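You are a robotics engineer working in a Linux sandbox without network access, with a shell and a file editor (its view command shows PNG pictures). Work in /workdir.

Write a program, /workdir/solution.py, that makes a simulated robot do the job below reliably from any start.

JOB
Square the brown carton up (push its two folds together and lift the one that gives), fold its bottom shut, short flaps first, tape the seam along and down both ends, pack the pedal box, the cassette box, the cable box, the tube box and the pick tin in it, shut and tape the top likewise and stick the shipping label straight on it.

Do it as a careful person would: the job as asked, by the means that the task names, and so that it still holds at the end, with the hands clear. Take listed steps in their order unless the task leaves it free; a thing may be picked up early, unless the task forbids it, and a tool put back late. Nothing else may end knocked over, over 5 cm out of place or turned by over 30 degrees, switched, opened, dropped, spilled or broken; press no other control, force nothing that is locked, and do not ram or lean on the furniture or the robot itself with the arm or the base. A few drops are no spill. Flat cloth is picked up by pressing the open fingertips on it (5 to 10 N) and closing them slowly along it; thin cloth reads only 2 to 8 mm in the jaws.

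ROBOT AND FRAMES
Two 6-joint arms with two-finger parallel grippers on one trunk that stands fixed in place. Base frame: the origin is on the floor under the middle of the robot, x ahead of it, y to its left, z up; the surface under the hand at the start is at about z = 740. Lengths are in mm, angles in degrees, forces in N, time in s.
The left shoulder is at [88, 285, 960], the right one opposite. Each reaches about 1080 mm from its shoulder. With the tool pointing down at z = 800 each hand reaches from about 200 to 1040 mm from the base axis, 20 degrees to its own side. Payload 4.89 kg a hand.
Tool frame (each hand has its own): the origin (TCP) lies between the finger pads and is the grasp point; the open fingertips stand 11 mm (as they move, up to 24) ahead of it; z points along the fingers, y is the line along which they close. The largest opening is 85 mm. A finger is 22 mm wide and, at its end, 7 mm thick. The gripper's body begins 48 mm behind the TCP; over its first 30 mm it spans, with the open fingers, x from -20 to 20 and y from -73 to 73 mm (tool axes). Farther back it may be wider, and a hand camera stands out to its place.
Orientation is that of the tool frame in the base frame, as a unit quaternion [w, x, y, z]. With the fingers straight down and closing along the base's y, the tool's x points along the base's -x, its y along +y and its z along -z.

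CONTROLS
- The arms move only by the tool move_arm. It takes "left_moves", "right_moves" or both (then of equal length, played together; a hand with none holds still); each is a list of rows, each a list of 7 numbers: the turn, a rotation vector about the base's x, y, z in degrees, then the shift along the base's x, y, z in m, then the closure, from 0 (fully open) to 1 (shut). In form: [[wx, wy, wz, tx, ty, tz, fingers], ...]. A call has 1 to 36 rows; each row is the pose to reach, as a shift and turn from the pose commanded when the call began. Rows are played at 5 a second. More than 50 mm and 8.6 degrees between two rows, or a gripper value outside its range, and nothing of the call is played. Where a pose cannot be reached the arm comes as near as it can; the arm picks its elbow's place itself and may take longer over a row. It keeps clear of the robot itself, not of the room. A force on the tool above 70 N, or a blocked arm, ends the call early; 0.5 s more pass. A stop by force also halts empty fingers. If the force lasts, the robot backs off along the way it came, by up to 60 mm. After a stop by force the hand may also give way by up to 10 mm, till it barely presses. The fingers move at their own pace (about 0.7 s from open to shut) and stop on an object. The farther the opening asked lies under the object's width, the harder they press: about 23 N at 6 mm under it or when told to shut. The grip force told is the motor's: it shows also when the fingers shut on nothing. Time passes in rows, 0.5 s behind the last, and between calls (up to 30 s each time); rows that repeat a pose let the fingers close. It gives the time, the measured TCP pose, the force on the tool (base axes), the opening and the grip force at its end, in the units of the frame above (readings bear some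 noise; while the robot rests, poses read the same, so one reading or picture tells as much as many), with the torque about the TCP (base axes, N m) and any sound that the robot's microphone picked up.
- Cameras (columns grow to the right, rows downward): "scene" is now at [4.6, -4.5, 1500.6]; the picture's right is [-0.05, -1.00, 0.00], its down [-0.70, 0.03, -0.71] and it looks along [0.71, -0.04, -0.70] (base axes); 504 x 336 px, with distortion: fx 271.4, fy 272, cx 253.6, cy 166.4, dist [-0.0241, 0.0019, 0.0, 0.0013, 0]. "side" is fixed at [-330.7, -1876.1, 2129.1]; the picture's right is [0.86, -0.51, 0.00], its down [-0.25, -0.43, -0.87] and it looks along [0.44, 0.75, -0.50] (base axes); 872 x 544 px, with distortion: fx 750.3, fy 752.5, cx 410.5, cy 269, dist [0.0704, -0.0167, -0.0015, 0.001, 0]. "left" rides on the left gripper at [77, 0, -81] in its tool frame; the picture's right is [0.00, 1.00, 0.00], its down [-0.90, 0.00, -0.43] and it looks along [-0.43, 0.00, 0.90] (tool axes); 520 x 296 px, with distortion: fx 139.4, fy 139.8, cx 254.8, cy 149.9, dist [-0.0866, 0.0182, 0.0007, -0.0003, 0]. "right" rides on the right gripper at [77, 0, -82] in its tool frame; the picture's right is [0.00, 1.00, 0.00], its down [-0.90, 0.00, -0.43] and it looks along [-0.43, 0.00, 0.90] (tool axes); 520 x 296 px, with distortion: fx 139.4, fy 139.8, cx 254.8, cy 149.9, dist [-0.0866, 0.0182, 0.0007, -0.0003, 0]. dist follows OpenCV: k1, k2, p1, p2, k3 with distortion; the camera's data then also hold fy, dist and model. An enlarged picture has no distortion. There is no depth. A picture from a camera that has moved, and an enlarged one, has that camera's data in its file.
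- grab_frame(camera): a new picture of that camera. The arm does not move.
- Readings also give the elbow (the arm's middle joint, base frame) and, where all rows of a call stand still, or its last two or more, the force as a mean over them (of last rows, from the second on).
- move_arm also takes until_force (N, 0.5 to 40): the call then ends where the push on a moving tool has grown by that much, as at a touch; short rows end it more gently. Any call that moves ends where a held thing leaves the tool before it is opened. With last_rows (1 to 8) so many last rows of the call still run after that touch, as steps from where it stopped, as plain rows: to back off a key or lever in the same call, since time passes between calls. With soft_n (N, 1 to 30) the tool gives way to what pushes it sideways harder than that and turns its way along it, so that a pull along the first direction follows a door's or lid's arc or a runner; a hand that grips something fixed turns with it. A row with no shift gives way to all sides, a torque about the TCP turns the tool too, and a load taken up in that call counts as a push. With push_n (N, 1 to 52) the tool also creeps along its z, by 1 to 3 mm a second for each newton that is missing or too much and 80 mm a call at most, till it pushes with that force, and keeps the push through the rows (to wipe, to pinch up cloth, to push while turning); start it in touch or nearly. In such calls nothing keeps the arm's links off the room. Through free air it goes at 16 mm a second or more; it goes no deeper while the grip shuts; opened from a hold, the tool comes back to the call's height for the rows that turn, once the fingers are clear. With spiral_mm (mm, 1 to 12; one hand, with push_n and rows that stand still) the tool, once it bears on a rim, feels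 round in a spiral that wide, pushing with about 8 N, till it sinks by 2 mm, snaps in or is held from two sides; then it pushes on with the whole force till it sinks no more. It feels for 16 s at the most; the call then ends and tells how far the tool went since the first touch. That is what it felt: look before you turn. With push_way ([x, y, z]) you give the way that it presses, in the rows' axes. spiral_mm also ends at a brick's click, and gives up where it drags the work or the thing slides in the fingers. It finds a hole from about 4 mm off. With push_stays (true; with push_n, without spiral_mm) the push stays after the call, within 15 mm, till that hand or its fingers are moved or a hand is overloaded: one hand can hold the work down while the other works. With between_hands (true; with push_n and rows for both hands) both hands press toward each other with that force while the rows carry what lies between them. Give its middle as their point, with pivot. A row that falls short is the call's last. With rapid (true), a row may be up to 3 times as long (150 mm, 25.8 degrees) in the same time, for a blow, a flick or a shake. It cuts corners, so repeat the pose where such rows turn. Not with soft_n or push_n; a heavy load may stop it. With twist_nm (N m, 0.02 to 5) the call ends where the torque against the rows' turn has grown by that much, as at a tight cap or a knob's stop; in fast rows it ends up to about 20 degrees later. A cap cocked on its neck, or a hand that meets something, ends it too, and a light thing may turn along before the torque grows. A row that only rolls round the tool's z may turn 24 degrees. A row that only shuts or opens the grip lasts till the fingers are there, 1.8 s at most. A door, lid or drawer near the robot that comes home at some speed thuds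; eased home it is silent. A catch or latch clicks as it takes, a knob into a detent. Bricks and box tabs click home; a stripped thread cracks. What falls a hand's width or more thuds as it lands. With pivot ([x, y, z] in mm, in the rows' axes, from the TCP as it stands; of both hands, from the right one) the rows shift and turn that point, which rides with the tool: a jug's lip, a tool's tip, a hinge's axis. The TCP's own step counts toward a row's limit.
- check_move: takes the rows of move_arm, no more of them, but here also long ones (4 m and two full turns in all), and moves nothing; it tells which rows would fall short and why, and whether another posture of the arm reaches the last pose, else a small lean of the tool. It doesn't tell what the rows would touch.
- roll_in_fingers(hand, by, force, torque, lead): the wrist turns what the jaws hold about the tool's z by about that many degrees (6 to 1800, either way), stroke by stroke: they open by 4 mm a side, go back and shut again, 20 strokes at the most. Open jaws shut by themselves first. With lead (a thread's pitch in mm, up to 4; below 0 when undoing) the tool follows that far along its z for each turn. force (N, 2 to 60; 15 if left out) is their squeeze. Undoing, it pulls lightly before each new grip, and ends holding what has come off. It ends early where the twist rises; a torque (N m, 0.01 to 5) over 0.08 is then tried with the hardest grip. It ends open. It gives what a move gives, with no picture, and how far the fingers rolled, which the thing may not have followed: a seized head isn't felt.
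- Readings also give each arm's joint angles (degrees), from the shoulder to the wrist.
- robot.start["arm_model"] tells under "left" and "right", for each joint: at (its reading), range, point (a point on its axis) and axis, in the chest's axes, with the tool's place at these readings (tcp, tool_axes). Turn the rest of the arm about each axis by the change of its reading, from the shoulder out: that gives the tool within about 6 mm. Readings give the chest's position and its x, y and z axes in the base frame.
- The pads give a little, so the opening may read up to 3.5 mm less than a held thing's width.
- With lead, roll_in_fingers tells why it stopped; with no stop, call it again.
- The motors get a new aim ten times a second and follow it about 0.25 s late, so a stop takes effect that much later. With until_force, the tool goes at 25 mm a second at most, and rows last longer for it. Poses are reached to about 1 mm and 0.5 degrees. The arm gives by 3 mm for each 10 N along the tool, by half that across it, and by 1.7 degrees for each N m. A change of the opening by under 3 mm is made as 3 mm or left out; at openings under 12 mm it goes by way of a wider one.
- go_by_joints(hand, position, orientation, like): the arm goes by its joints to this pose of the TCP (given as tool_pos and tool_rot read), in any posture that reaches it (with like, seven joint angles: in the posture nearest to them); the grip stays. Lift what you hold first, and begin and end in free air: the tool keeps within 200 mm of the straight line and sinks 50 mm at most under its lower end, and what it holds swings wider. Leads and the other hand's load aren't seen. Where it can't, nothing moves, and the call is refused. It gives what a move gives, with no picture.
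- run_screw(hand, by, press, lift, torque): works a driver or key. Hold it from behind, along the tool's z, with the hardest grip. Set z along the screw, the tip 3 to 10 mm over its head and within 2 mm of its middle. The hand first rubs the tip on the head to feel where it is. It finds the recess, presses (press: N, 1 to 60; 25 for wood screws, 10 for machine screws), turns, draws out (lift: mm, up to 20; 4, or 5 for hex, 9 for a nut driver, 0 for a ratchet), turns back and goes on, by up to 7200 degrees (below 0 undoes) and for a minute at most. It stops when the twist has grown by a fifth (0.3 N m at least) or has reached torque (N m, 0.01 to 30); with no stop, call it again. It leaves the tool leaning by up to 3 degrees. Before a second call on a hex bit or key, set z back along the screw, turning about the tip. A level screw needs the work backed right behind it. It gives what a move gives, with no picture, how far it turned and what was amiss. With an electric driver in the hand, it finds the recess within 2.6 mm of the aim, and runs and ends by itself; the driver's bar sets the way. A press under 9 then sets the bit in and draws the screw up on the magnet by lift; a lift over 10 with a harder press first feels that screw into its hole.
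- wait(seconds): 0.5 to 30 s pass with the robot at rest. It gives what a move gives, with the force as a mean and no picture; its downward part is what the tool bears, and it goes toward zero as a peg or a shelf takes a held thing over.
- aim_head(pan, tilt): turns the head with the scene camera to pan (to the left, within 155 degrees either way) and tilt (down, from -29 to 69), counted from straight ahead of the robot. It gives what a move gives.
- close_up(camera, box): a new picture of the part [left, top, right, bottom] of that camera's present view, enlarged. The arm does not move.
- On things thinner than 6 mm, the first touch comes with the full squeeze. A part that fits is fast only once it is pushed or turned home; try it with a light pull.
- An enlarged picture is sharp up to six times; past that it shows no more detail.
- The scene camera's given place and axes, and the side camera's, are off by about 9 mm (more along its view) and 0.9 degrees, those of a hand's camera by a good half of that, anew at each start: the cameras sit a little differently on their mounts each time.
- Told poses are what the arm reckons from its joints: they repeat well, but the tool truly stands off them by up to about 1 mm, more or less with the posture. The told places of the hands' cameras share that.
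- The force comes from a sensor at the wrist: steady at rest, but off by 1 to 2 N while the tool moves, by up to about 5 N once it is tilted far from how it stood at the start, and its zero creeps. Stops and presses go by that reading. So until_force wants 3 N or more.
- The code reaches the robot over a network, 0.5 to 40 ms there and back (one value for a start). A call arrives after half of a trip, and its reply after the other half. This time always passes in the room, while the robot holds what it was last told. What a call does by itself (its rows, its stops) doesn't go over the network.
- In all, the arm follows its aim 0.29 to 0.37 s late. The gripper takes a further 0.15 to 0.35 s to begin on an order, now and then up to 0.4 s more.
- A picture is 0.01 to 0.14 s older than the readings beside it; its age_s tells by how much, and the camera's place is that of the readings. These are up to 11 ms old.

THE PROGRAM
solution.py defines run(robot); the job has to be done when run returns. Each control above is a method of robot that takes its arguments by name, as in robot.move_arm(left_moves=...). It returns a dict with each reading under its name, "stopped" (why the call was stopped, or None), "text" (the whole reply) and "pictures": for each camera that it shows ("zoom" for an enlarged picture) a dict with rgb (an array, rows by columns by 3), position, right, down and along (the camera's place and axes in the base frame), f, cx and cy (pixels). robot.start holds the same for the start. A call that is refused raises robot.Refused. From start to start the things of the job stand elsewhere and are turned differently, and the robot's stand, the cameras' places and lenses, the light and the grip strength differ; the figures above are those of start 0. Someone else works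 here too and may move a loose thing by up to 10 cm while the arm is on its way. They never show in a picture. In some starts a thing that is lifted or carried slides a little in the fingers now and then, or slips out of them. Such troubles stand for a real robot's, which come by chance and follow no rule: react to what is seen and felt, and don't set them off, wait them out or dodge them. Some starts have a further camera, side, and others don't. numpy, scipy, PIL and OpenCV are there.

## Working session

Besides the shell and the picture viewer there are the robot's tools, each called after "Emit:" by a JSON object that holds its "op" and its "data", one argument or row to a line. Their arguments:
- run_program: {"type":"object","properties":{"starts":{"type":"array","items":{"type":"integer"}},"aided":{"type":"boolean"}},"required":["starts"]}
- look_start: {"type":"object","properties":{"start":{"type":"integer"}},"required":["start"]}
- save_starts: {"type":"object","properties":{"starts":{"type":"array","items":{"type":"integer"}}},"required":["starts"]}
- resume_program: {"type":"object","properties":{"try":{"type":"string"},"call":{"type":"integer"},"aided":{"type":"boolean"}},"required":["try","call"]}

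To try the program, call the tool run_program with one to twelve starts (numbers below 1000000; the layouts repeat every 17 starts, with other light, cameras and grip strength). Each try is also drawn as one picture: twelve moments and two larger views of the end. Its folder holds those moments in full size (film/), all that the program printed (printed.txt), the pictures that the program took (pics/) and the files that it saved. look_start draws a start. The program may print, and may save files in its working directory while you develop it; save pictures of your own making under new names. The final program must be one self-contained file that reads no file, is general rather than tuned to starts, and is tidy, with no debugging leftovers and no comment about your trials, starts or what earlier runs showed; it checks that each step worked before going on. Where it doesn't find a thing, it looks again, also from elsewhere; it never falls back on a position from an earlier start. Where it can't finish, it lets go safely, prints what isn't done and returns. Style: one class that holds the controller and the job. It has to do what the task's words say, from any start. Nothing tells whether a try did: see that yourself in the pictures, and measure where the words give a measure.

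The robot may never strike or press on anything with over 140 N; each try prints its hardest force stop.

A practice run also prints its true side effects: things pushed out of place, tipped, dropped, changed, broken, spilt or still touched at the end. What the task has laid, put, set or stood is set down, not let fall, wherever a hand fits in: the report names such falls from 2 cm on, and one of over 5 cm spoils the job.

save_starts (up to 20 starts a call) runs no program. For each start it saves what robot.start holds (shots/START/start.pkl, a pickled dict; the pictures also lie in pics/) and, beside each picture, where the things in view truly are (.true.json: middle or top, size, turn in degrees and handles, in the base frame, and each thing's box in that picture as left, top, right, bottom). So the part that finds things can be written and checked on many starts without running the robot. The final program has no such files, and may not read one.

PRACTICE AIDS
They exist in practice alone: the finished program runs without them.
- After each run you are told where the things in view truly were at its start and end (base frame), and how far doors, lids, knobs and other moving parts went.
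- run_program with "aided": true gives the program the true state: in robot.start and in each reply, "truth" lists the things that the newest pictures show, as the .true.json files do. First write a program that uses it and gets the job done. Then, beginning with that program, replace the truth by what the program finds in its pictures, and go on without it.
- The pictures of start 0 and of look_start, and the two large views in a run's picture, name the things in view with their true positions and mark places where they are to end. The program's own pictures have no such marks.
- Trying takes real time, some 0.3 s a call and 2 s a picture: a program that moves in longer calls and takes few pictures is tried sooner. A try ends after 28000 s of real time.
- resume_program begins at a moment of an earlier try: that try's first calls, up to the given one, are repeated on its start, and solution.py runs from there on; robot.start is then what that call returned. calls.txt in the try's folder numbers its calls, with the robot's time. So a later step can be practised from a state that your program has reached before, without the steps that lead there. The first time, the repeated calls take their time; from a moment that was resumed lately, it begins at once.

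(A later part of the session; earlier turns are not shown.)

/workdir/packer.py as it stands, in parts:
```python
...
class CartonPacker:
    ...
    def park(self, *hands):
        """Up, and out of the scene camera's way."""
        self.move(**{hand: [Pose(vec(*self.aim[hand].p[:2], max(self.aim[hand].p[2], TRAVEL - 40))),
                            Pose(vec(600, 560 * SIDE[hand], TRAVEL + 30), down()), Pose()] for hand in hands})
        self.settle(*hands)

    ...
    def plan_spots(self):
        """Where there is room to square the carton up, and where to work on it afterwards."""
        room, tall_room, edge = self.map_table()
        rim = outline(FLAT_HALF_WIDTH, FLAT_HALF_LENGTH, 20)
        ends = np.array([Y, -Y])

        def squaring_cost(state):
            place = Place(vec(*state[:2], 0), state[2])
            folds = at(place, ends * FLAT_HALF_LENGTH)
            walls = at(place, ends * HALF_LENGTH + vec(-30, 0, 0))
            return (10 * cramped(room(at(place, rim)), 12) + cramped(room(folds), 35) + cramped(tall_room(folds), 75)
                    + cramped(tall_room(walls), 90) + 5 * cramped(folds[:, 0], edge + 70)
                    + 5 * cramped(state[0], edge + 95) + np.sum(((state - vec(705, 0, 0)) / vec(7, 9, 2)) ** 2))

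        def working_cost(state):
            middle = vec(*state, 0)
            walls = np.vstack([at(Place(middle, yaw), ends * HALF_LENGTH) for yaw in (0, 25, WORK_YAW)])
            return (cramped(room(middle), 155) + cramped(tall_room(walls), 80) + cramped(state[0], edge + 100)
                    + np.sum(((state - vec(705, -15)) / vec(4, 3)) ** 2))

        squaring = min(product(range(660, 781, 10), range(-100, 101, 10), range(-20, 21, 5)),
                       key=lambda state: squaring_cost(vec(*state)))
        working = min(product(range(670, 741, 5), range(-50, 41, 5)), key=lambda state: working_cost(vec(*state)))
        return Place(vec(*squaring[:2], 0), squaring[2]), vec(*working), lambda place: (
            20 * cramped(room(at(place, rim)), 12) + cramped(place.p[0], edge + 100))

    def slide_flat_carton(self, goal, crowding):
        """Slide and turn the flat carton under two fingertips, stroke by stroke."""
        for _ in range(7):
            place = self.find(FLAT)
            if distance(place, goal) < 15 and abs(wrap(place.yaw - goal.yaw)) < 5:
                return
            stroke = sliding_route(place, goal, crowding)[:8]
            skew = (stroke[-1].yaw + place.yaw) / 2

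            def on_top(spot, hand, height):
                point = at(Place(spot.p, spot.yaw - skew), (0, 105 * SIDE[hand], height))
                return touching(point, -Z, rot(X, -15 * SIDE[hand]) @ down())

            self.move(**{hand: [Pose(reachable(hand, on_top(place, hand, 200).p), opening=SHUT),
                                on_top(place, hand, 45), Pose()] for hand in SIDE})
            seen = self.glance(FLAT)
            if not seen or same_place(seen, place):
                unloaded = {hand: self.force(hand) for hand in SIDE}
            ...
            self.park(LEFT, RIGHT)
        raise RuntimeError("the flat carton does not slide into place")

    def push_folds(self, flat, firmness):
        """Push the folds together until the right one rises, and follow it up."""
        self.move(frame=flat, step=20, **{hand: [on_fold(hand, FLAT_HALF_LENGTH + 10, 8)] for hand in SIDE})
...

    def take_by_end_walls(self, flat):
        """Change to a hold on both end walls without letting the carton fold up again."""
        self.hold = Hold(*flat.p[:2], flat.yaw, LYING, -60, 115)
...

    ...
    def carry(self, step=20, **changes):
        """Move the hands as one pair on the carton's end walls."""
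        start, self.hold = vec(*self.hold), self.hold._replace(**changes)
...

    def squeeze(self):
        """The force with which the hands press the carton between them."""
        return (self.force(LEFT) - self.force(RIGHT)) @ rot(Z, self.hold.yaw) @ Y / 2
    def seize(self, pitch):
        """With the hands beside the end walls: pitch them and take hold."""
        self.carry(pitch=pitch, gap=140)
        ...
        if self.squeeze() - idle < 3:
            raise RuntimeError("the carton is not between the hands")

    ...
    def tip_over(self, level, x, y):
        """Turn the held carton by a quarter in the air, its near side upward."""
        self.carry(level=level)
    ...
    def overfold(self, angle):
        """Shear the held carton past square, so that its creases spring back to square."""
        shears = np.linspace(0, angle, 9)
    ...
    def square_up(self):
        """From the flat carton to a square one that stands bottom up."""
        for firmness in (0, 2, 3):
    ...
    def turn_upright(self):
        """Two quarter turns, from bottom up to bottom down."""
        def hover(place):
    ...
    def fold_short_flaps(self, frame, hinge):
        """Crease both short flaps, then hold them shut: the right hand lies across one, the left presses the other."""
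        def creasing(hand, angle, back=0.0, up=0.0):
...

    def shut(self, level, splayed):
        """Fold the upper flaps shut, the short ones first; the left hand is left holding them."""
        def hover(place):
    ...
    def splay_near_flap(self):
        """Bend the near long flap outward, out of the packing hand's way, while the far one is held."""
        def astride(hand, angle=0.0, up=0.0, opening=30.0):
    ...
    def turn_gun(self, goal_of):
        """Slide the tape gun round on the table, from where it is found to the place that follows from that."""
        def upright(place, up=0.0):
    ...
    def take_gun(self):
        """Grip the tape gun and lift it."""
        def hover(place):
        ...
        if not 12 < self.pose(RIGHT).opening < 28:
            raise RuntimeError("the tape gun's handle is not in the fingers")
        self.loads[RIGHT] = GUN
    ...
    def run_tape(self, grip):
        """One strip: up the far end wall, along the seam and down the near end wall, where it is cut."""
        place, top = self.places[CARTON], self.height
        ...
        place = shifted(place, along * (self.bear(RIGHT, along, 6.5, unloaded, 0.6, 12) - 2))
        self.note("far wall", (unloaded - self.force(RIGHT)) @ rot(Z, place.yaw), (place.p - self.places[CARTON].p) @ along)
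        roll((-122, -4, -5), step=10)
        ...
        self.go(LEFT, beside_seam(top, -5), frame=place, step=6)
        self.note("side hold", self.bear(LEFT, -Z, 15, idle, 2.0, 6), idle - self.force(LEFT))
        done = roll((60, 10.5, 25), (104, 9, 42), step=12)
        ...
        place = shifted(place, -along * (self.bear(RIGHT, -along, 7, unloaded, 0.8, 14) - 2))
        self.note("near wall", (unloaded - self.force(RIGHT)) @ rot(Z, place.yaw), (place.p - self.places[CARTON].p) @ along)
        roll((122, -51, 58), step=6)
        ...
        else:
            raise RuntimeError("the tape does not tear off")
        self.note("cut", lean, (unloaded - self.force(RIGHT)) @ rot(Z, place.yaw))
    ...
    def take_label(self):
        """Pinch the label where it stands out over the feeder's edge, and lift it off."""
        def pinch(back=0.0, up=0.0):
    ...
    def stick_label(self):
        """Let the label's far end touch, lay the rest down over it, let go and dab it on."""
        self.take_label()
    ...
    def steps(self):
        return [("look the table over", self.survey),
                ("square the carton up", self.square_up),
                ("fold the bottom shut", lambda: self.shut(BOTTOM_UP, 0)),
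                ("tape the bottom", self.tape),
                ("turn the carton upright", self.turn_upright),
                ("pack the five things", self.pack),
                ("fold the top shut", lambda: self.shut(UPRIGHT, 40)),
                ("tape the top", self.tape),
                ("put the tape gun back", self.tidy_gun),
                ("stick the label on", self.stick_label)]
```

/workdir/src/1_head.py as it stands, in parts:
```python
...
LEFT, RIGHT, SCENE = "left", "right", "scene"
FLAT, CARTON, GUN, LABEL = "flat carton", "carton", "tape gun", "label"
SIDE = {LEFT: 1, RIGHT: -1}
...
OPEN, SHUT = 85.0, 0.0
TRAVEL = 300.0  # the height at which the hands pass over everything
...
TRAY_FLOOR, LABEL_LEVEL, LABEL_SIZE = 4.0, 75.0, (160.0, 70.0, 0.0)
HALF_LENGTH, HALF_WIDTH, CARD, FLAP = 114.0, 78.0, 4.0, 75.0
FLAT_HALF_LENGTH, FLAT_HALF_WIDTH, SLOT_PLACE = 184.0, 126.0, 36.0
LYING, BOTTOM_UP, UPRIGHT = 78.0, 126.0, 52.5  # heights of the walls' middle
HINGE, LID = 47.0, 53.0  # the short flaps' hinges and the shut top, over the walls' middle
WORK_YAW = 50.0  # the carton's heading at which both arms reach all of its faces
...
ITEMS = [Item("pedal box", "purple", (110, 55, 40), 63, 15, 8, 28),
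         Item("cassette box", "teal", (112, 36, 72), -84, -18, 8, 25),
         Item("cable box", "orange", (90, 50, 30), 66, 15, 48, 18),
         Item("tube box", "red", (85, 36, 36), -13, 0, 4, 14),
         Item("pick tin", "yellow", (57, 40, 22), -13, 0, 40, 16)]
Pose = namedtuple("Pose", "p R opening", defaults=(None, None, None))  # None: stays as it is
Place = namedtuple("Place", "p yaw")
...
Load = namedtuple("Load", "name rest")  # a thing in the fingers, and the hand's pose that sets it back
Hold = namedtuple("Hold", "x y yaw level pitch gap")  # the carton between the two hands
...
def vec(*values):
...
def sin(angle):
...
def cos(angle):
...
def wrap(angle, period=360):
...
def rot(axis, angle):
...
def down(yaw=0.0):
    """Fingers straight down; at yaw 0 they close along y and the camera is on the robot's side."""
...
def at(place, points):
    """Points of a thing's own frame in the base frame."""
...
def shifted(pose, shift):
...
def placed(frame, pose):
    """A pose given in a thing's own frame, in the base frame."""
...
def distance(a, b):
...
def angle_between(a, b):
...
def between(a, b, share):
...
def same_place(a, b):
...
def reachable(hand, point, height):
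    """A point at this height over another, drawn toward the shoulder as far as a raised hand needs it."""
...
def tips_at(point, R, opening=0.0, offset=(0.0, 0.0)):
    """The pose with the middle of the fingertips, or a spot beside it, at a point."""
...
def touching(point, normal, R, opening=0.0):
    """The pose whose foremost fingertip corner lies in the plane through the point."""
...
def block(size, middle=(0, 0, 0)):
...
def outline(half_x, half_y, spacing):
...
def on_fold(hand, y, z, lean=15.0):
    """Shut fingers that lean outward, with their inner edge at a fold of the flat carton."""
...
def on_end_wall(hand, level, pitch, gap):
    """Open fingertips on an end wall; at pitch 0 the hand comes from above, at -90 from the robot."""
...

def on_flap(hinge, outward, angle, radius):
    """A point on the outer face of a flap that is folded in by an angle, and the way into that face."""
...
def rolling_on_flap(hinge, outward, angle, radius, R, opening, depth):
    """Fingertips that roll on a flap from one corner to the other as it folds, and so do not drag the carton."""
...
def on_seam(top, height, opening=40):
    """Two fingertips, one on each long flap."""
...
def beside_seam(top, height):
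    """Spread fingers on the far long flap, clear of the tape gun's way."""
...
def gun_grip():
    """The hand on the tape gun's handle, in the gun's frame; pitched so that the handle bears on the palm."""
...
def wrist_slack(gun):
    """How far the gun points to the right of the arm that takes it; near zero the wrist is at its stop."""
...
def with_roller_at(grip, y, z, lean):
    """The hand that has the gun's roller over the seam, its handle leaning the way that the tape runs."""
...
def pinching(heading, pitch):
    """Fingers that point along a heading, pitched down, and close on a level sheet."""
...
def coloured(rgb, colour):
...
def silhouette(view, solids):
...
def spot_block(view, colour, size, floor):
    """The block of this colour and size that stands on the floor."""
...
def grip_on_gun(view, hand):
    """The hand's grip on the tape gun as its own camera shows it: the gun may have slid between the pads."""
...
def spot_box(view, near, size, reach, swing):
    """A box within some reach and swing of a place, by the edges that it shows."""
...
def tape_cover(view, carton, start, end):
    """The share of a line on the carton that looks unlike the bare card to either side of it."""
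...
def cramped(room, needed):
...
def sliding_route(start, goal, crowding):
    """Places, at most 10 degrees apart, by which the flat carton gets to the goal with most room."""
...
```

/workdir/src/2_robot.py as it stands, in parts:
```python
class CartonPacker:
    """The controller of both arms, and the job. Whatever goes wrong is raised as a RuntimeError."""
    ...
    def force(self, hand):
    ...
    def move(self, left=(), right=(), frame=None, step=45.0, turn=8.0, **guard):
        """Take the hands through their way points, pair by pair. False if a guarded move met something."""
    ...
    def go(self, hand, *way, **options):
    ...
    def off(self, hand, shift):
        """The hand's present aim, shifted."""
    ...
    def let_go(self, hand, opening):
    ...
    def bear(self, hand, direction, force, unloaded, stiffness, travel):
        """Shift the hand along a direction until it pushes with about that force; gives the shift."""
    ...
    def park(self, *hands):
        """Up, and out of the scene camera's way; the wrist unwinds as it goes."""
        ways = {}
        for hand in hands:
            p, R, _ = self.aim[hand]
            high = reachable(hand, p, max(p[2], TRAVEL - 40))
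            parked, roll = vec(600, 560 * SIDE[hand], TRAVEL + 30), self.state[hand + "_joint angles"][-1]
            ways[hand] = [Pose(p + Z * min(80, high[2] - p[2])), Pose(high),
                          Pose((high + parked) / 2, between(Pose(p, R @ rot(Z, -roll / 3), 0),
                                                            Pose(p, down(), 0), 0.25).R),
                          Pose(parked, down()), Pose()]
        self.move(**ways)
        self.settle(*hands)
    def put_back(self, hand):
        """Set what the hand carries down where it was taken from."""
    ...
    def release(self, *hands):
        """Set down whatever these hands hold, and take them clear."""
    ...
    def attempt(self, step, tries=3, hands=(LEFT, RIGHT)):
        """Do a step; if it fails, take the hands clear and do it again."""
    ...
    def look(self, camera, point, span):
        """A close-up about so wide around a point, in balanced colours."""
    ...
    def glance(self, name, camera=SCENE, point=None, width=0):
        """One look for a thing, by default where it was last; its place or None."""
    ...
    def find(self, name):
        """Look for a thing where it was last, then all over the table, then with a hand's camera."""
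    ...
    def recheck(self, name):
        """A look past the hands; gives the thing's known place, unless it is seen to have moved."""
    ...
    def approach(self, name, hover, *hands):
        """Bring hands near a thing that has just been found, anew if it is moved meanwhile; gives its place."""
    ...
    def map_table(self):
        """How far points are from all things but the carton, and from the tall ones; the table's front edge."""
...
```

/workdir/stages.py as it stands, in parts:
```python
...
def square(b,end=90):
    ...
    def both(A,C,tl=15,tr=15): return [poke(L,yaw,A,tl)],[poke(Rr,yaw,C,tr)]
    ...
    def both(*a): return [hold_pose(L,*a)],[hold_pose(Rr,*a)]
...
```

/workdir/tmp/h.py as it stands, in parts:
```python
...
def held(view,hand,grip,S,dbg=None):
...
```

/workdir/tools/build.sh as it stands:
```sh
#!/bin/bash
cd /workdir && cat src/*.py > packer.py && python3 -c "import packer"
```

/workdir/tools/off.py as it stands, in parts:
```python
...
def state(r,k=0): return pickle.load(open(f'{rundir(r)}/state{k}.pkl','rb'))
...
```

```bash
cd /workdir && python3 - <<'E'
s=open('src/2_robot.py').read()
a=s.index('        ways = {}\n        for hand in hands:'); b=s.index('        self.move(**ways)')
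s=s[:a]+'''        ways = {}
        for hand in hands:
            p, R, _ = self.aim[hand]
            high, roll = reachable(hand, p, max(p[2], TRAVEL - 40)), self.state[hand + "_joint angles"][-1]
            unwinding = [Pose(R=R @ rot(Z, -roll / 2))] if abs(roll) > 130 else []
            ways[hand] = [Pose(p + Z * min(80, high[2] - p[2])), Pose(high), *unwinding,
                          Pose(vec(600, 560 * SIDE[hand], TRAVEL + 30), down()), Pose()]
'''+s[b:]
s=s.replace('''"""Up, and out of the scene camera's way; the wrist unwinds as it goes."""''','''"""Up, and out of the scene camera's way."""''')
open('src/2_robot.py','w').write(s)
E
cat > src/3_job.py <<'E'

    # --------------------------------------------------------------------------- squaring it up

    def plan_spots(self):
        """Where there is room to square the carton up and to work on it, and how crowded a place is for it."""
        room, tall_room, edge = self.map_table()
        rim = outline(FLAT_HALF_WIDTH, FLAT_HALF_LENGTH, 20)
        ends = np.array([Y, -Y])

        def squaring_cost(state):
            place = Place(vec(*state[:2], 0), state[2])
            folds = at(place, ends * FLAT_HALF_LENGTH)
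            walls = at(place, ends * HALF_LENGTH + vec(-30, 0, 0))
            return (10 * cramped(room(at(place, rim)), 12) + cramped(room(folds), 35) + cramped(tall_room(folds), 75)
                    + cramped(tall_room(walls), 90) + 5 * cramped(folds[:, 0], edge + 70)
                    + 5 * cramped(state[0], edge + 95) + np.sum(((state - vec(705, 0, 0)) / vec(7, 9, 2)) ** 2))

        def working_cost(state):
            middle = vec(*state, 0)
            walls = np.vstack([at(Place(middle, yaw), ends * HALF_LENGTH) for yaw in (0, 25, WORK_YAW)])
            return (cramped(room(middle), 155) + cramped(tall_room(walls), 80) + cramped(state[0], edge + 100)
                    + np.sum(((state - vec(705, -15)) / vec(4, 3)) ** 2))

        def crowding(place):
            return 20 * cramped(room(at(place, rim)), 12) + cramped(place.p[0], edge + 100)

        squaring = min(product(range(660, 781, 10), range(-100, 101, 10), range(-20, 21, 5)),
                       key=lambda state: squaring_cost(vec(*state)))
        working = min(product(range(670, 741, 5), range(-50, 41, 5)), key=lambda state: working_cost(vec(*state)))
        return Place(vec(*squaring[:2], 0), squaring[2]), Place(vec(*working, 0), WORK_YAW), crowding

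    def slide_flat_carton(self, goal, crowding):
        """Slide and turn the flat carton under two fingertips, stroke by stroke."""
        def on_top(place, hand, height):
            point = at(Place(place.p, place.yaw - skew), (0, 105 * SIDE[hand], height))
            return touching(point, -Z, rot(X, -15 * SIDE[hand]) @ down())

        for _ in range(8):
            start = self.find(FLAT)
            if distance(start, goal) < 15 and abs(wrap(start.yaw - goal.yaw)) < 5:
                return
            stroke = sliding_route(start, goal, crowding)[:8]
            skew = (stroke[-1].yaw + start.yaw) / 2
            self.move(**{hand: [Pose(reachable(hand, on_top(start, hand, 0).p, 220), opening=SHUT),
                                on_top(start, hand, 45), Pose()] for hand in SIDE})
            if same_place(self.recheck(FLAT), start):
                unloaded = {hand: self.force(hand) for hand in SIDE}
                self.move(**{hand: [on_top(start, hand, 10), Pose()] for hand in SIDE}, step=12)
                heights = {hand: 10 - self.bear(hand, -Z, 7, unloaded[hand], 2.5, 6) for hand in SIDE}
                self.move(**{hand: [on_top(place, hand, heights[hand]) for place in stroke] for hand in SIDE}, step=15)
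                self.places[FLAT] = stroke[-1]
            self.park(LEFT, RIGHT)
        raise RuntimeError("the flat carton does not slide into place")

    def push_folds(self, flat, firmness):
        """Push the folds together until the right one rises, and follow it up."""
        self.move(frame=flat, step=20, **{hand: [on_fold(hand, FLAT_HALF_LENGTH + 10, 8)] for hand in SIDE})
        self.move([on_fold(LEFT, FLAT_HALF_LENGTH + gap, 4) for gap in (10, -2)],
                  [on_fold(RIGHT, FLAT_HALF_LENGTH + gap, 7) for gap in (10, -2)], flat, step=4)
        left, right = [], []
        for angle, squeeze in ((8, 4 + firmness), (16, 8 + firmness), (26, 4), (35, 2), (45, 1.5), (55, 1), (65, 0),
                               (75, 0), (90, 0)):
            y, lean = FLAT_HALF_LENGTH - 74 * (1 - cos(angle)) - squeeze, np.interp(angle, (45, 85), (15, 40))
            left.append(on_fold(LEFT, y, 4 + 14 * (sin(lean) - sin(15)), lean))
            right.append(on_fold(RIGHT, y, 2 + 148 * sin(angle), np.interp(angle, (35, 90), (15, 60))))
        self.move(left, right, flat, step=10)

    def take_by_end_walls(self, flat):
        """Change to a hold on both end walls without letting the carton fold up again."""
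        self.hold = Hold(*flat.p[:2], flat.yaw, LYING, -60, 115)
        outward = rot(Z, flat.yaw) @ Y
        self.go(LEFT, self.off(LEFT, outward * 15 + Z * 40), step=20)
        self.go(LEFT, shifted(on_end_wall(LEFT, LYING, -60, 136), Z * 10)._replace(opening=SHUT),
                on_end_wall(LEFT, LYING, -60, 124), on_end_wall(LEFT, LYING, -60, 115), frame=flat, step=20)
        middle, high = vec(0, -116, LYING), Z * 60
        first, upright = on_fold(RIGHT, 0, 0, 60), on_end_wall(RIGHT, LYING, 0, 0)
        corner = rot(Y, -60) @ X * 42
        way = [touching(middle + high, Y, between(first, upright, share).R) for share in np.linspace(0, 1, 13)]
        way += [touching(middle + high + (corner - high) * share, Y, rot(Y, -60 * share) @ upright.R)
                for share in np.linspace(0, 1, 9)[1:]]
        way += [touching(middle + corner * (1 - share), Y, rot(Y, -60) @ upright.R, OPEN * share)
                for share in np.linspace(0, 1, 7)[1:]]
        self.go(RIGHT, *way, frame=flat, step=8, turn=8.5)
        self.carry(gap=110)

    def open_carton(self, firmness):
        """From the flat carton to a square one that lies on its side between the hands."""
        goal, self.work_spot, crowding = self.plan_spots()
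        self.slide_flat_carton(goal, crowding)
        flat = self.approach(FLAT, lambda place: self.move(frame=place, **{
            hand: [on_fold(hand, FLAT_HALF_LENGTH + 10, z) for z in (150, 60, 60)] for hand in SIDE}), LEFT, RIGHT)
        if distance(flat, goal) > 25:
            raise RuntimeError("the flat carton has been moved")
        self.push_folds(flat, next(firmness))
        self.take_by_end_walls(flat)
        lying = shifted(flat, Z * LYING)
        size = (2 * FLAT_HALF_WIDTH, 2 * HALF_LENGTH, 2 * HALF_WIDTH)
        found = spot_box(self.look(SCENE, lying.p, 560), lying, size, 12, 3)
        self.note("square", found.place.p - lying.p, found.place.yaw - flat.yaw, found.fit, self.squeeze())
        if found.fit < 0.35 or self.squeeze() < 2:
            self.carry(gap=170, step=8)
            raise RuntimeError("the carton did not open")

    def overfold(self, angle):
        """Shear the held carton past square, so that its creases spring back to square."""
        shears = np.linspace(0, angle, 9)
        shifts = [rot(Z, self.hold.yaw) @ vec(sin(shear), cos(shear) - 1, 0) * 110
                  for shear in (*shears[1:], *shears[-2::-1])]
        self.move(step=12, **{hand: [self.off(hand, shift * SIDE[hand]) for shift in shifts] for hand in SIDE})

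    def square_up(self):
        """From the flat carton to a square one that stands bottom up."""
        self.attempt(partial(self.open_carton, iter((0, 2, 3, 1))), 4)
        self.tip_over(157)
        self.overfold(52)
        self.set_down(BOTTOM_UP)
        self.level, self.height = BOTTOM_UP, BOTTOM_UP + HINGE + 2
        self.bring_to_work()

    # ------------------------------------------------------------- the carton between the hands

    def carry(self, step=20, **changes):
        """Move the hands as one pair on the carton's end walls."""
        start, self.hold = self.hold, self.hold._replace(**changes)
        turn = abs(self.hold.yaw - start.yaw) + abs(self.hold.pitch - start.pitch)
        holds = [Hold(*hold) for hold in np.linspace(start, self.hold, int(turn / 7.5) + 2)[1:]]
        self.move(**{hand: [holding(hand, hold) for hold in holds] for hand in SIDE}, step=step)

    def squeeze(self):
        """The force with which the hands press the carton between them."""
        return (self.force(LEFT) - self.force(RIGHT)) @ rot(Z, self.hold.yaw) @ Y / 2

    def flank(self, pitch):
        """Bring the hands beside the standing carton's end walls."""
        def beside(place, up):
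            return Hold(*place.p[:2], place.yaw, self.level + up, pitch, 140)

        self.find(CARTON)
        place = self.approach(CARTON, lambda seen: self.move(
            **{hand: [holding(hand, beside(seen, 130))] for hand in SIDE}), LEFT, RIGHT)
        self.hold = beside(place, 130)
        self.carry(level=self.level, step=40)

    def seize(self, pitch):
        """With the hands beside the end walls: pitch them and take hold."""
        self.carry(pitch=pitch, gap=140)
        idle = self.squeeze()
        self.carry(gap=110)
        self.note("seize", self.squeeze() - idle)
        if self.squeeze() - idle < 3:
            raise RuntimeError("the carton is not between the hands")

    def set_down(self, level):
        self.carry(level=level + 8)
        self.carry(level=level, step=4)
        self.carry(gap=120, step=6)
        self.carry(gap=140)

    def tip_over(self, level):
        """Turn the held carton by a quarter in the air, its near side upward."""
        self.carry(level=level)
        self.carry(x=self.work_spot.p[0], y=self.work_spot.p[1], yaw=0, pitch=30)

    def bring_to_work(self):
        """With the hands beside the standing carton: set it on the work spot."""
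        level = self.hold.level
        self.seize(-20)
        self.carry(level=level + 6)
        self.carry(x=self.work_spot.p[0], y=self.work_spot.p[1], yaw=self.work_spot.yaw)
        self.set_down(level)
        self.places[CARTON], self.hold = self.work_spot, None
        self.park(LEFT, RIGHT)
        self.find(CARTON)

    def on_work_spot(self, place):
        return distance(place, self.work_spot) < 35 and abs(place.yaw - self.work_spot.yaw) < 9

    def approach_carton(self, hover, *hands):
        """Bring hands near the standing carton; if it has been moved off the work spot, fetch it back first."""
        if not self.on_work_spot(self.find(CARTON)):
            self.flank(-20)
            self.bring_to_work()
        place = self.approach(CARTON, hover, *hands)
        if not self.on_work_spot(place):
            raise RuntimeError("the carton has been moved")
        return place

    def turn_upright(self):
        """Two quarter turns, from bottom up to bottom down."""
        def take_hold():
            self.flank(-60)
            self.seize(-60)

        self.attempt(take_hold)
        self.tip_over(157)
        self.set_down(LYING)
        self.seize(-60)
        self.tip_over(110)
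        self.set_down(UPRIGHT + 2)
        self.level, self.height = UPRIGHT, UPRIGHT + HINGE + 2
        self.bring_to_work()

    # ---------------------------------------------------------------------------------- the flaps

    def fold_short_flaps(self):
        """Crease both short flaps, then hold them shut: the right hand lies across one, the left presses the other."""
        hinge = self.level + HINGE

        def creasing(hand, angle, back=0.0, up=0.0):
            side, lean = SIDE[hand], 40 if hand == LEFT else np.interp(angle, (0, 60), (0, 10))
            return rolling_on_flap(vec(0, (110 + back) * side, hinge + up), Y * side, angle, 54,
                                   rot(X, -lean * side) @ down(-90 * side), 40, angle / 45)

        def across(angle, lean, up=0.0):
            point, _ = on_flap(vec(-33, -110, hinge), -Y, angle, 63)
            return tips_at(point + vec(0, -2 * cos(angle), up), rot(X, lean) @ down(), OPEN, (0, -46))

        def pressing(angle, back=0.0, up=0.0):
            return rolling_on_flap(vec(6, 110 + back, hinge + up), Y, angle, 60, rot(X, -55) @ down(-90), SHUT,
                                   angle / 30)

        def hover(place):
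            self.move([Pose(vec(0, 190, hinge + 143), rot(X, -40) @ down(-90), 40)],
                      [Pose(vec(0, -170, hinge + 143), down(90), 40)], place)

        carton = self.approach_carton(hover, LEFT, RIGHT)
        self.move(frame=carton, **{hand: [creasing(hand, 0, 22), creasing(hand, 0, 10)] for hand in SIDE})
        self.move(frame=carton, step=15, **{hand: [creasing(hand, angle) for angle in range(0, 101, 10)]
                                            for hand in SIDE})
        self.move(frame=carton, step=30, **{hand: [*(creasing(hand, angle) for angle in (80, 60, 40)),
                                                   creasing(hand, 30, 10, 25)] for hand in SIDE})
        self.note("creased", self.drift(carton))
        carton = self.recheck(CARTON)
        self.move([pressing(35, 10, 35), pressing(35)], [across(35, 0, 35), across(35, 0)], carton, step=30)
        angles = range(40, 91, 10)
        self.move([pressing(angle) for angle in (*angles, 99)],
                  [*(across(angle, min(14, 0.7 * (angle - 35))) for angle in (*angles, 94)),
                   *(across(94 + 3 * share, 14 - 14 * share) for share in (0.25, 0.5, 0.75, 1))], carton, step=15)

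    def fold_long_flaps(self, splayed):
        """Fold the far long flap with the left hand, then the near one with the right, which ends on both."""
        hinge = self.level + HINGE + CARD

        def on_far(angle, y=42.0, back=0.0):
            point, inward = on_flap(vec(74, y, hinge), X, angle, np.interp(angle, (0, 30), (68, 62)))
            return touching(point + X * back + inward * angle / 30, inward, rot(Y, 25) @ rot(X, -30) @ down(-90))

        def on_near(angle, back=0.0, up=0.0):
            point, _ = on_flap(vec(-74, -30, hinge), -X, angle, np.interp(angle, (0, 60), (65, 56)))
            return tips_at(point + vec(18 - back, 0, up), rot(X, 25) @ down(90), 36, (11, 0))

        carton = self.places[CARTON]
        along = rot(Z, carton.yaw) @ Y
        self.go(LEFT, self.off(LEFT, Z * 35 + along * 45), self.off(LEFT, Z * 40 + along * 90),
                placed(carton, on_far(0, 160, 30)))
        self.note("short flaps", self.drift(carton))
        carton = self.recheck(CARTON)
        self.go(LEFT, on_far(0, back=25), on_far(0, back=5), frame=carton)
        angles = (0, 5, 10, 15, *range(20, 91, 10))
        if not self.move([placed(carton, on_far(angle)) for angle in angles],
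                         [self.off(RIGHT, -Z * np.interp(angle, (0, 40), (0, 6))) for angle in angles],
                         step=15, until_force=14):
            raise RuntimeError("the far long flap jams")
        self.move([self.off(LEFT, -Z * 7)], [self.off(RIGHT, Z * 100), placed(carton, on_near(-splayed, 12, 50)),
                                             placed(carton, on_near(-splayed, 12))])
        if not self.go(RIGHT, *(on_near(angle) for angle in (*range(-splayed, 91, 10), 94)),
                       frame=carton, step=15, until_force=15):
            raise RuntimeError("the near long flap jams")

    def press_seam(self, carton):
        """From just over the long flaps, lay two fingertips of the left hand on them; gives its unloaded reading."""
        unloaded = self.force(LEFT)
        self.go(LEFT, on_seam(self.height, -3), frame=carton, step=10)
        return unloaded

    def shut(self, splayed):
        """Fold the upper flaps shut, the short ones first; the left hand is left holding them."""
        self.height = self.level + HINGE + 2
        self.fold_short_flaps()
        self.fold_long_flaps(splayed)
        carton, self.height = self.places[CARTON], self.level + LID
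        axes = rot(Z, carton.yaw)
        self.go(LEFT, self.off(LEFT, axes @ vec(0, 10, 25)), placed(carton, on_seam(self.height, 17)), step=20)
        unloaded = self.force(LEFT)
        self.go(LEFT, on_seam(self.height, -3), frame=carton, step=10)
        self.go(RIGHT, self.off(RIGHT, axes @ vec(0, -15, 30)), self.off(RIGHT, axes @ vec(-150, -40, 70)),
                Pose(vec(600, -420, TRAVEL), down(90)))
        self.hold_seam(unloaded)

    def hold_seam(self, unloaded):
        """Make the left hand's touch on the long flaps a firm one, and see that they are down under it."""
        self.bear(LEFT, -Z, 15, unloaded, 2.0, 7)
        pressed, seen = self.force(LEFT)[2] - unloaded[2], self.glance(CARTON)
        self.note("held", pressed, self.pose(LEFT).p[2] - on_seam(self.height, 0).p[2], self.drift(self.places[CARTON]))
        if not seen or pressed < 9 or self.pose(LEFT).p[2] > on_seam(self.height, 5).p[2]:
            raise RuntimeError("the flaps are not shut")
        self.places[CARTON] = seen

    def splay_near_flap(self):
        """Bend the near long flap outward, out of the packing hand's way, while the far one is held."""
        def astride(hand, angle=0.0, up=0.0, opening=30.0):
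            side, swing = SIDE[hand], rot(Y, SIDE[hand] * angle)
            hinge = vec(74 * side, 35 * side, UPRIGHT + HINGE + CARD)
            return Pose(hinge + swing @ vec(2 * side, 0, 69 + up), swing @ down(-90 * side), opening)

        carton = self.approach_carton(lambda seen: self.move(
            frame=seen, **{hand: [astride(hand, up=90), astride(hand, up=55)] for hand in SIDE}), LEFT, RIGHT)
        if not self.move([astride(LEFT)], [astride(RIGHT)], carton, step=20, until_force=8):
            raise RuntimeError("the fingers do not get astride the long flaps")
        self.grip(SHUT, LEFT, RIGHT)
        self.note("pinched", self.pose(LEFT).opening, self.pose(RIGHT).opening)
        self.go(RIGHT, *(astride(RIGHT, angle, 0, SHUT) for angle in (*np.linspace(0, 75, 11), 66, 56, 47, 38)),
                frame=carton)
        self.grip(30, RIGHT)
        self.go(RIGHT, astride(RIGHT, 38, 65), frame=carton)
        self.grip(30, LEFT)
        self.go(LEFT, astride(LEFT, up=65), frame=carton)
        self.park(LEFT, RIGHT)

    # ------------------------------------------------------------------------------------- taping

    def approach_gun(self, hover):
        place = self.approach(GUN, hover, RIGHT)
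        self.gun_home = self.gun_home or place
        return place

    def turn_gun(self, goal_of):
        """Slide the tape gun round on the table, from where it is found to the place that follows from that."""
        def upright(place, up=0.0):
            return placed(place, Pose(vec(25, 0, 2 + up), down()))

        place = self.approach_gun(lambda seen: self.go(
            RIGHT, upright(seen, 230)._replace(opening=45), upright(seen, 90), Pose()))
        if not self.go(RIGHT, upright(place), step=20, until_force=8):
            raise RuntimeError("the fingers do not get round the tape gun's handle")
        self.grip(8, RIGHT)
        self.places[GUN] = goal_of(place)
        self.go(RIGHT, upright(self.places[GUN]), step=12, turn=4)
        self.grip(45, RIGHT)
        self.park(RIGHT)
        self.find(GUN)

    def take_gun(self):
        """Grip the tape gun and lift it."""
        def hover(place):
            over = placed(place, gun_grip())
            self.go(RIGHT, Pose(reachable(RIGHT, over.p, 250), down(90), 45), shifted(over, Z * 110), Pose())

        if wrist_slack(self.find(GUN)) < 10:
            self.turn_gun(within_wrist_range)
        grip = placed(self.approach_gun(hover), gun_grip())
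        self.go(RIGHT, shifted(grip, Z * 60))
        if not self.go(RIGHT, grip, step=15, until_force=12):
            raise RuntimeError("the fingers do not get round the tape gun's handle")
        self.grip(8, RIGHT)
        if not 12 < self.pose(RIGHT).opening < 28:
            raise RuntimeError("the tape gun's handle is not in the fingers")
        self.loads[RIGHT] = Load(GUN, grip._replace(opening=50))
        self.go(RIGHT, self.off(RIGHT, Z * 70), step=15)
        self.go(RIGHT, self.off(RIGHT, Z * 110))

    def check_grip_on_gun(self):
        """Look how the tape gun sits in the fingers by now; gives that grip."""
        hand = self.pose(RIGHT)
        grip = grip_on_gun(self.look(RIGHT, hand.p + hand.R @ vec(50, 0, 40), 380), hand)
        self.loads[RIGHT] = Load(GUN, placed(self.places[GUN], grip)._replace(opening=50))
        self.note("gun grip", grip.p, angle_between(grip, gun_grip()))
        return grip

    def run_tape(self):
        """One strip: up the far end wall, along the seam and down the near end wall, where it is cut."""
        carton, top, grip = self.places[CARTON], self.height, gun_grip()
        along = rot(Z, carton.yaw) @ Y

        def roll(*way, **options):
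            poses = (with_roller_at(grip, y, top + z, lean) for y, z, lean in way)
            return self.go(RIGHT, *poses, frame=carton, **options)

        roll((-165, 60, -5), (-165, 40, -5), step=30, turn=6)
        grip = self.check_grip_on_gun()
        if angle_between(grip, gun_grip()) > 15 or distance(grip, gun_grip()) > 35:
            raise RuntimeError("the tape gun has slid in the fingers")
        roll((-165, -20, -5), (-145, -53, -5), step=30, turn=6)
        unloaded = self.force(RIGHT)
        roll((-124, -53, -5), step=6)
        carton = shifted(carton, along * (self.bear(RIGHT, along, 6.5, unloaded, 0.6, 12) - 2))
        self.note("far wall", (unloaded - self.force(RIGHT)) @ rot(Z, carton.yaw), (carton.p - self.places[CARTON].p) @ along)
        roll((-122, -4, -5), step=10)
        roll((-127, 2, -5), (-126, 11, -5), (-118, 19, -5), (-105, 19, -5), (-105, 19, -5), step=6)
        unloaded = self.force(RIGHT)
        roll((-105, 12, -5), step=4)
        grip = shifted(grip, X * self.bear(RIGHT, -Z, 7, unloaded, 2.5, 12))
        self.note("top", (unloaded - self.force(RIGHT)) @ rot(Z, carton.yaw), grip.p)
        if not roll((-20, 12, 0), step=10, until_force=8):
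            self.log("BLOCKED")
            self.go(RIGHT, self.off(RIGHT, Z * 15), step=10)
            roll((-20, 24, 0), (-20, 12, 0), step=10)
        self.note("mid", (unloaded - self.force(RIGHT)) @ rot(Z, carton.yaw))
        self.go(LEFT, self.off(LEFT, Z * 20 + along * 10), placed(carton, beside_seam(top, 22)))
        idle = self.force(LEFT)
        self.go(LEFT, beside_seam(top, -8), frame=carton, step=6)
        self.bear(LEFT, -Z, 26, idle, 2.3, 8)
        self.note("side hold", idle - self.force(LEFT))
        roll((60, 10.5, 25), (104, 9, 42), step=12)
        self.note("end", (unloaded - self.force(RIGHT)) @ rot(Z, carton.yaw))
        roll((114, 12, 46), (124, 11, 52), (133, 6, 58), (133, -6, 58), step=6)
        unloaded = self.force(RIGHT)
        roll((124, -8, 58), step=6)
        carton = shifted(carton, -along * (self.bear(RIGHT, -along, 6.5, unloaded, 0.8, 12) - 2))
        self.note("near wall", (unloaded - self.force(RIGHT)) @ rot(Z, carton.yaw), (carton.p - self.places[CARTON].p) @ along)
        roll((122, -51, 58), step=6)
        self.note("down", (unloaded - self.force(RIGHT)) @ rot(Z, carton.yaw))
        roll((122, -51, 50), turn=3)
        self.heard = ""
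        for lean in range(47, 28, -3):
            roll((122, -51, lean), turn=1.5)
            if "snap" in self.heard:
                break
        else:
            raise RuntimeError("the tape does not tear off")
        self.note("cut", lean, (unloaded - self.force(RIGHT)) @ rot(Z, carton.yaw))
        roll((150, -48, lean + 3), step=10)
        self.go(LEFT, self.off(LEFT, vec(30, 60, 60)))
        self.park(LEFT)

    def is_taped(self):
        """Look at the seam and both end walls; the far one shows only to the right hand's camera."""
        carton, top = self.find(CARTON), self.height
        view = self.look(SCENE, carton.p + Z * top / 2, 480)
        covers = [tape_cover(view, carton, (0, -105, top), (0, 105, top)),
                  tape_cover(view, carton, (0, HALF_LENGTH, top - 10), (0, HALF_LENGTH, top - 38))]
        self.go(RIGHT, Pose(at(carton, (-115, -288, top + 110)), rot(X, 25) @ down(), OPEN), Pose())
        view = self.look(RIGHT, at(carton, (0, -HALF_LENGTH, top - 25)), 300)
        covers.append(tape_cover(view, carton, (0, -HALF_LENGTH, top - 10), (0, -HALF_LENGTH, top - 38)))
        self.park(RIGHT)
        self.note("tape", covers)
        return min(covers) > 0.8

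    def lay_strip(self):
        """Tape the seam. The left hand holds the flaps down, from folding them or anew."""
        if distance(self.aim[LEFT], placed(self.places[CARTON], on_seam(self.height, -6))) > 25:
            self.park(LEFT)
            carton = self.approach_carton(lambda seen: self.go(LEFT, on_seam(self.height, 110, 60), frame=seen), LEFT)
            unloaded = self.force(LEFT)
            self.go(LEFT, on_seam(self.height, 15, 60), on_seam(self.height, -3), frame=carton, step=10)
            self.hold_seam(unloaded)
        self.take_gun()
        self.run_tape()
        self.check_grip_on_gun()
        self.put_back(RIGHT)
        self.park(RIGHT)
        if not self.is_taped():
            raise RuntimeError("the tape does not cover the seam and both ends")

    def tidy_gun(self):
        place = self.find(GUN)
        if distance(place, self.gun_home) > 15 or abs(wrap(place.yaw - self.gun_home.yaw)) > 6:
            self.turn_gun(lambda _: self.gun_home)

    def tape(self):
        self.gun_home = None
        self.attempt(self.lay_strip, 4, [RIGHT])
        self.attempt(self.tidy_gun, 2, [RIGHT])

    # ------------------------------------------------------------------------------------ packing

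    def pick(self, item):
        _, width, height = item.size

        def over(place, up):
            pose = tips_at(place.p + Z * (height / 2 - item.depth + up), down(wrap(place.yaw, 180)), width)
            return pose._replace(opening=width + 16)

        def hover(place):
            self.go(LEFT, over(place, 0)._replace(p=reachable(LEFT, place.p, 220)), over(place, item.depth + 60),
                    Pose())

        self.find(item.name)
        place = self.approach(item.name, hover, LEFT)
        self.go(LEFT, over(place, item.depth + 15))
        if not self.go(LEFT, over(place, 0), step=10, until_force=8):
            raise RuntimeError(f"the fingers do not get round the {item.name}")
        self.grip(width - 8, LEFT)
        if abs(self.pose(LEFT).opening - width) > 5:
            raise RuntimeError(f"the {item.name} is not in the fingers")
        self.loads[LEFT] = Load(item.name, over(place, 0))
        self.go(LEFT, self.off(LEFT, Z * 20), step=10)
        self.go(LEFT, self.off(LEFT, Z * 80), Pose(reachable(LEFT, place.p, 275)))

    def stow(self, item):
        """Lower the held item into the carton until it stands on something, and let go."""
        _, width, height = item.size
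        R, low_edge = rot(X, item.lean) @ down(), np.sign(item.lean) * width / 2
        middle = vec(6 if item.lean else 12, item.along, item.on + height / 2)
        tips = middle - vec(0, low_edge, height / 2) - R @ vec(0, -low_edge, height - item.depth)
        goal = tips_at(tips, R, width)._replace(opening=None)
        entry = shifted(goal, R[:, 2] * (275 - goal.p[2]) / R[2, 2])
        self.go(LEFT, entry, frame=self.places[CARTON])
        carton = self.recheck(CARTON)
        self.go(LEFT, entry, frame=carton)
        if self.go(LEFT, shifted(goal, -R[:, 2] * 30), frame=carton, step=10, until_force=8):
            self.go(LEFT, shifted(goal, -Z * 12), frame=carton, step=8, until_force=4)
        self.note(item.name, (self.pose(LEFT).p - placed(carton, goal).p) @ rot(Z, carton.yaw), self.pose(LEFT).opening)
        if self.pose(LEFT).p[2] > goal.p[2] + 28:
            self.go(LEFT, entry, frame=carton)
            raise RuntimeError(f"the {item.name} does not go down into the carton")
        self.let_go(LEFT, width + 8)
        self.go(LEFT, shifted(goal, -R[:, 2] * 40), frame=carton, step=10)
        self.go(LEFT, entry._replace(opening=None), Pose(R=down(), opening=OPEN), Pose(), frame=carton)
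        view = self.look(LEFT, at(carton, middle), 320)
        share = np.mean(coloured(view.rgb, item.colour)[silhouette(view, [at(carton, block(item.size, middle))])])
        self.note("share", share)
        self.park(LEFT)

    def pack_item(self, item):
        self.find(CARTON)
        self.pick(item)
        self.stow(item)

    def pack(self):
        self.attempt(self.splay_near_flap)
        for item in ITEMS:
            self.attempt(partial(self.pack_item, item), 5, [LEFT])

    # ---------------------------------------------------------------------------------- the label

    def take_label(self):
        """Pinch the label where it stands out over the feeder's edge, and lift it off."""
        def pinch(back=0.0, up=0.0):
            R = pinching(0, 25)
            return tips_at(vec(-65, 0, 2 + up) - R[:, 2] * back, R)._replace(opening=24)

        def hover(place):
            self.go(RIGHT, Pose(reachable(RIGHT, at(place, (-140, 0, 0)), 295), down(place.yaw - 90), 24),
                    placed(place, pinch(60, 60)), Pose())

        self.approach_carton(lambda _: None)
        self.find(LABEL)
        place = self.approach(LABEL, hover, RIGHT)
        self.go(RIGHT, pinch(45), frame=place)
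        self.go(RIGHT, pinch(), frame=place, step=10)
        self.grip(SHUT, RIGHT)
        self.go(RIGHT, self.off(RIGHT, rot(Z, place.yaw) @ vec(-17, 0, 170)), step=8)
        self.go(RIGHT, Pose(vec(650, -400, TRAVEL), pinching(50, 45)), Pose(vec(700, -200, TRAVEL), pinching(100, 45)),
                step=25, turn=5)
        seen = self.glance(LABEL)
        self.note("label left", seen)
        if seen:
            raise RuntimeError("the label is still on its feeder")

    def stick_label(self):
        """Let the label's far end touch, lay the rest down over it, let go and dab it on."""
        self.attempt(self.take_label)
        carton, top, R = self.recheck(CARTON), self.height + 2, pinching(90, 45)

        def laying(y, height, opening=SHUT):
            return tips_at(vec(-36, y, top + height), R)._replace(opening=opening)

        def dabbing(y, height):
            return tips_at(vec(-36, y, top + height), rot(X, -15) @ down(-90))

        self.go(RIGHT, laying(25, 160), frame=carton, step=25, turn=5)
        self.go(RIGHT, laying(25, 123), *(laying(80 - 136 * cos(angle), 136 * sin(angle)) for angle in (50, 35, 20, 5)),
                frame=carton, step=8)
        self.go(LEFT, dabbing(50, 100), dabbing(50, 15), frame=carton)
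        unloaded = self.force(LEFT)
        self.go(LEFT, dabbing(50, -2), frame=carton, step=5)
        depth = -2 - self.bear(LEFT, -Z, 8, unloaded, 2.0, 6)
        self.go(RIGHT, *[laying(-56, 14, 12)] * 4, laying(-90, 18, 12), frame=carton, step=5)
        self.go(RIGHT, self.off(RIGHT, vec(-25, -50, 70)), Pose(vec(700, -300, TRAVEL), pinching(100, 45)))
        self.park(RIGHT)
        for y in (68, 25, 0, -25, -48, -68):
            self.go(LEFT, self.off(LEFT, Z * 14), placed(carton, dabbing(y, 12)))
            self.go(LEFT, dabbing(y, depth), Pose(), frame=carton, step=6)
        self.park(LEFT)
        carton = self.find(CARTON)
        found = spot_block(self.look(SCENE, carton.p + Z * top, 420), "white", LABEL_SIZE, self.height)
        self.note("label", found and ((found.place.p - carton.p) @ rot(Z, carton.yaw), wrap(found.place.yaw - carton.yaw - 90, 180), found.fit))
        if not found or found.fit < 0.8 or abs(wrap(found.place.yaw - carton.yaw - 90, 180)) > 5:
            raise RuntimeError("the label does not lie flat and straight on the carton")

    # ------------------------------------------------------------------------------------ the job

    def note(self, *values):
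        pass

    def log(self, *values):
        pass

    def drift(self, place):
        pass

    def steps(self):
        return [("look the table over", partial(self.attempt, self.survey)),
                ("square the carton up", self.square_up),
                ("fold the bottom shut", partial(self.attempt, partial(self.shut, 0))),
                ("tape the bottom", self.tape),
                ("turn the carton upright", self.turn_upright),
                ("pack the five things", self.pack),
                ("fold the top shut", partial(self.attempt, partial(self.shut, 40))),
                ("tape the top", self.tape),
                ("stick the label on", self.stick_label)]

    def work(self):
        steps = self.steps()
        for index, (_, step) in enumerate(steps):
            try:
                step()
            except RuntimeError as trouble:
                print(f"Giving up: {trouble}. Not done: {'; '.join(name for name, _ in steps[index:])}.")
                with suppress(RuntimeError):
                    self.release(LEFT, RIGHT)
                return
        print("The carton is packed, taped and labelled.")


def run(robot):
    CartonPacker(robot).work()
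E
python3 - <<'E'
s=open('/workdir/src/3_job.py').read()
a=s.index('    def press_seam'); b=s.index('    def shut(')
s=s[:a]+s[b:]
open('/workdir/src/3_job.py','w').write(s)
s=open('/workdir/src/1_head.py').read()
s=s.replace('''def on_flap(hinge''','''def holding(hand, hold):
    """A hand's pose in a hold on the carton, in the base frame."""
    return placed(Place(vec(hold.x, hold.y, 0), hold.yaw), on_end_wall(hand, hold.level, hold.pitch, hold.gap))


def on_flap(hinge''',1)
open('/workdir/src/1_head.py','w').write(s)
E
tools/build.sh; sed -n 1,60p kin.py | head -5; grep -n "class Fake" -A22 kin.py
```

```text
from lib import *
M=pickle.load(open('/workdir/shots/0/start.pkl','rb'))['arm_model']; J=[0,1,3,4,5,6]
class Arm:
    def __init__(s,h):
        m=M[h]; s.at=V(*m['at'])[J]; s.rng=np.array(m['range'])[J]; s.pt=np.array(m['point'])[J]+Z*960; s.ax=np.array([unit(m['axis'][j]) for j in J])
34:class Fake:
35-    """kinematics-only stand-in for the robot"""
36-    Refused=Exception; gapmin=15
37-    def __init__(s,poses=None):
38-        s.q={h:ARM[h].at.copy() for h in ARM}; s.pose={h:ARM[h].fk(s.q[h])[:2] for h in ARM}; s.t=0; s.n=0; s.g={L:0,Rr:0}
39-        for h,ps in (poses or {}).items(): s.q[h]=ARM[h].follow(ps)[-1][0]; s.pose[h]=ps[-1][:2]
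40-        s.start=s.reply()
41-    def reply(s):
42-        r=dict(t=round(s.t,1),stopped=None,text='',pictures={'zoom':None})
43-        for h in ARM: r.update({h+'_tool_pos':list(s.pose[h][0]),h+'_tool_rot':R2q(s.pose[h][1]),h+'_wrist_force':[0,0,0],h+'_wrist_torque':[0,0,0],h+'_grip_width':85*(1-s.g[h]),h+'_grip_force':0,h+'_joint angles':list(np.insert(s.q[h],2,0))})
44-        return r
45-    def move_arm(s,**a):
46-        s.n+=1; o=f'call {s.n}'; trace={L:[],Rr:[]}
47-        for h in ARM:
48-            rows=a.get(h+'_moves')
49-            if not rows: continue
50-            p0,R0=s.pose[h]; lo=np.full(6,999.); err=0; low=999
51-            for r in rows:
52-                p=p0+V(*r[3:6])*1000; R=Rot.from_rotvec(np.radians(r[:3])).as_matrix()@R0
53-                s.q[h],e=ARM[h].ik(p,R,s.q[h]); err=max(err,e); s.q[h][2]=max(s.q[h][2],3)
54-                lo=np.minimum(lo,np.minimum(s.q[h]-ARM[h].rng[:,0],ARM[h].rng[:,1]-s.q[h])); low=min(low,ARM[h].fk(s.q[h])[2][3:,2].min())
55-                lo[4]=min(lo[4],abs(s.q[h][4])); trace[h].append(s.q[h].copy())
56-            s.pose[h]=p,R; s.g[h]=rows[-1][6]; n=len(rows)
```

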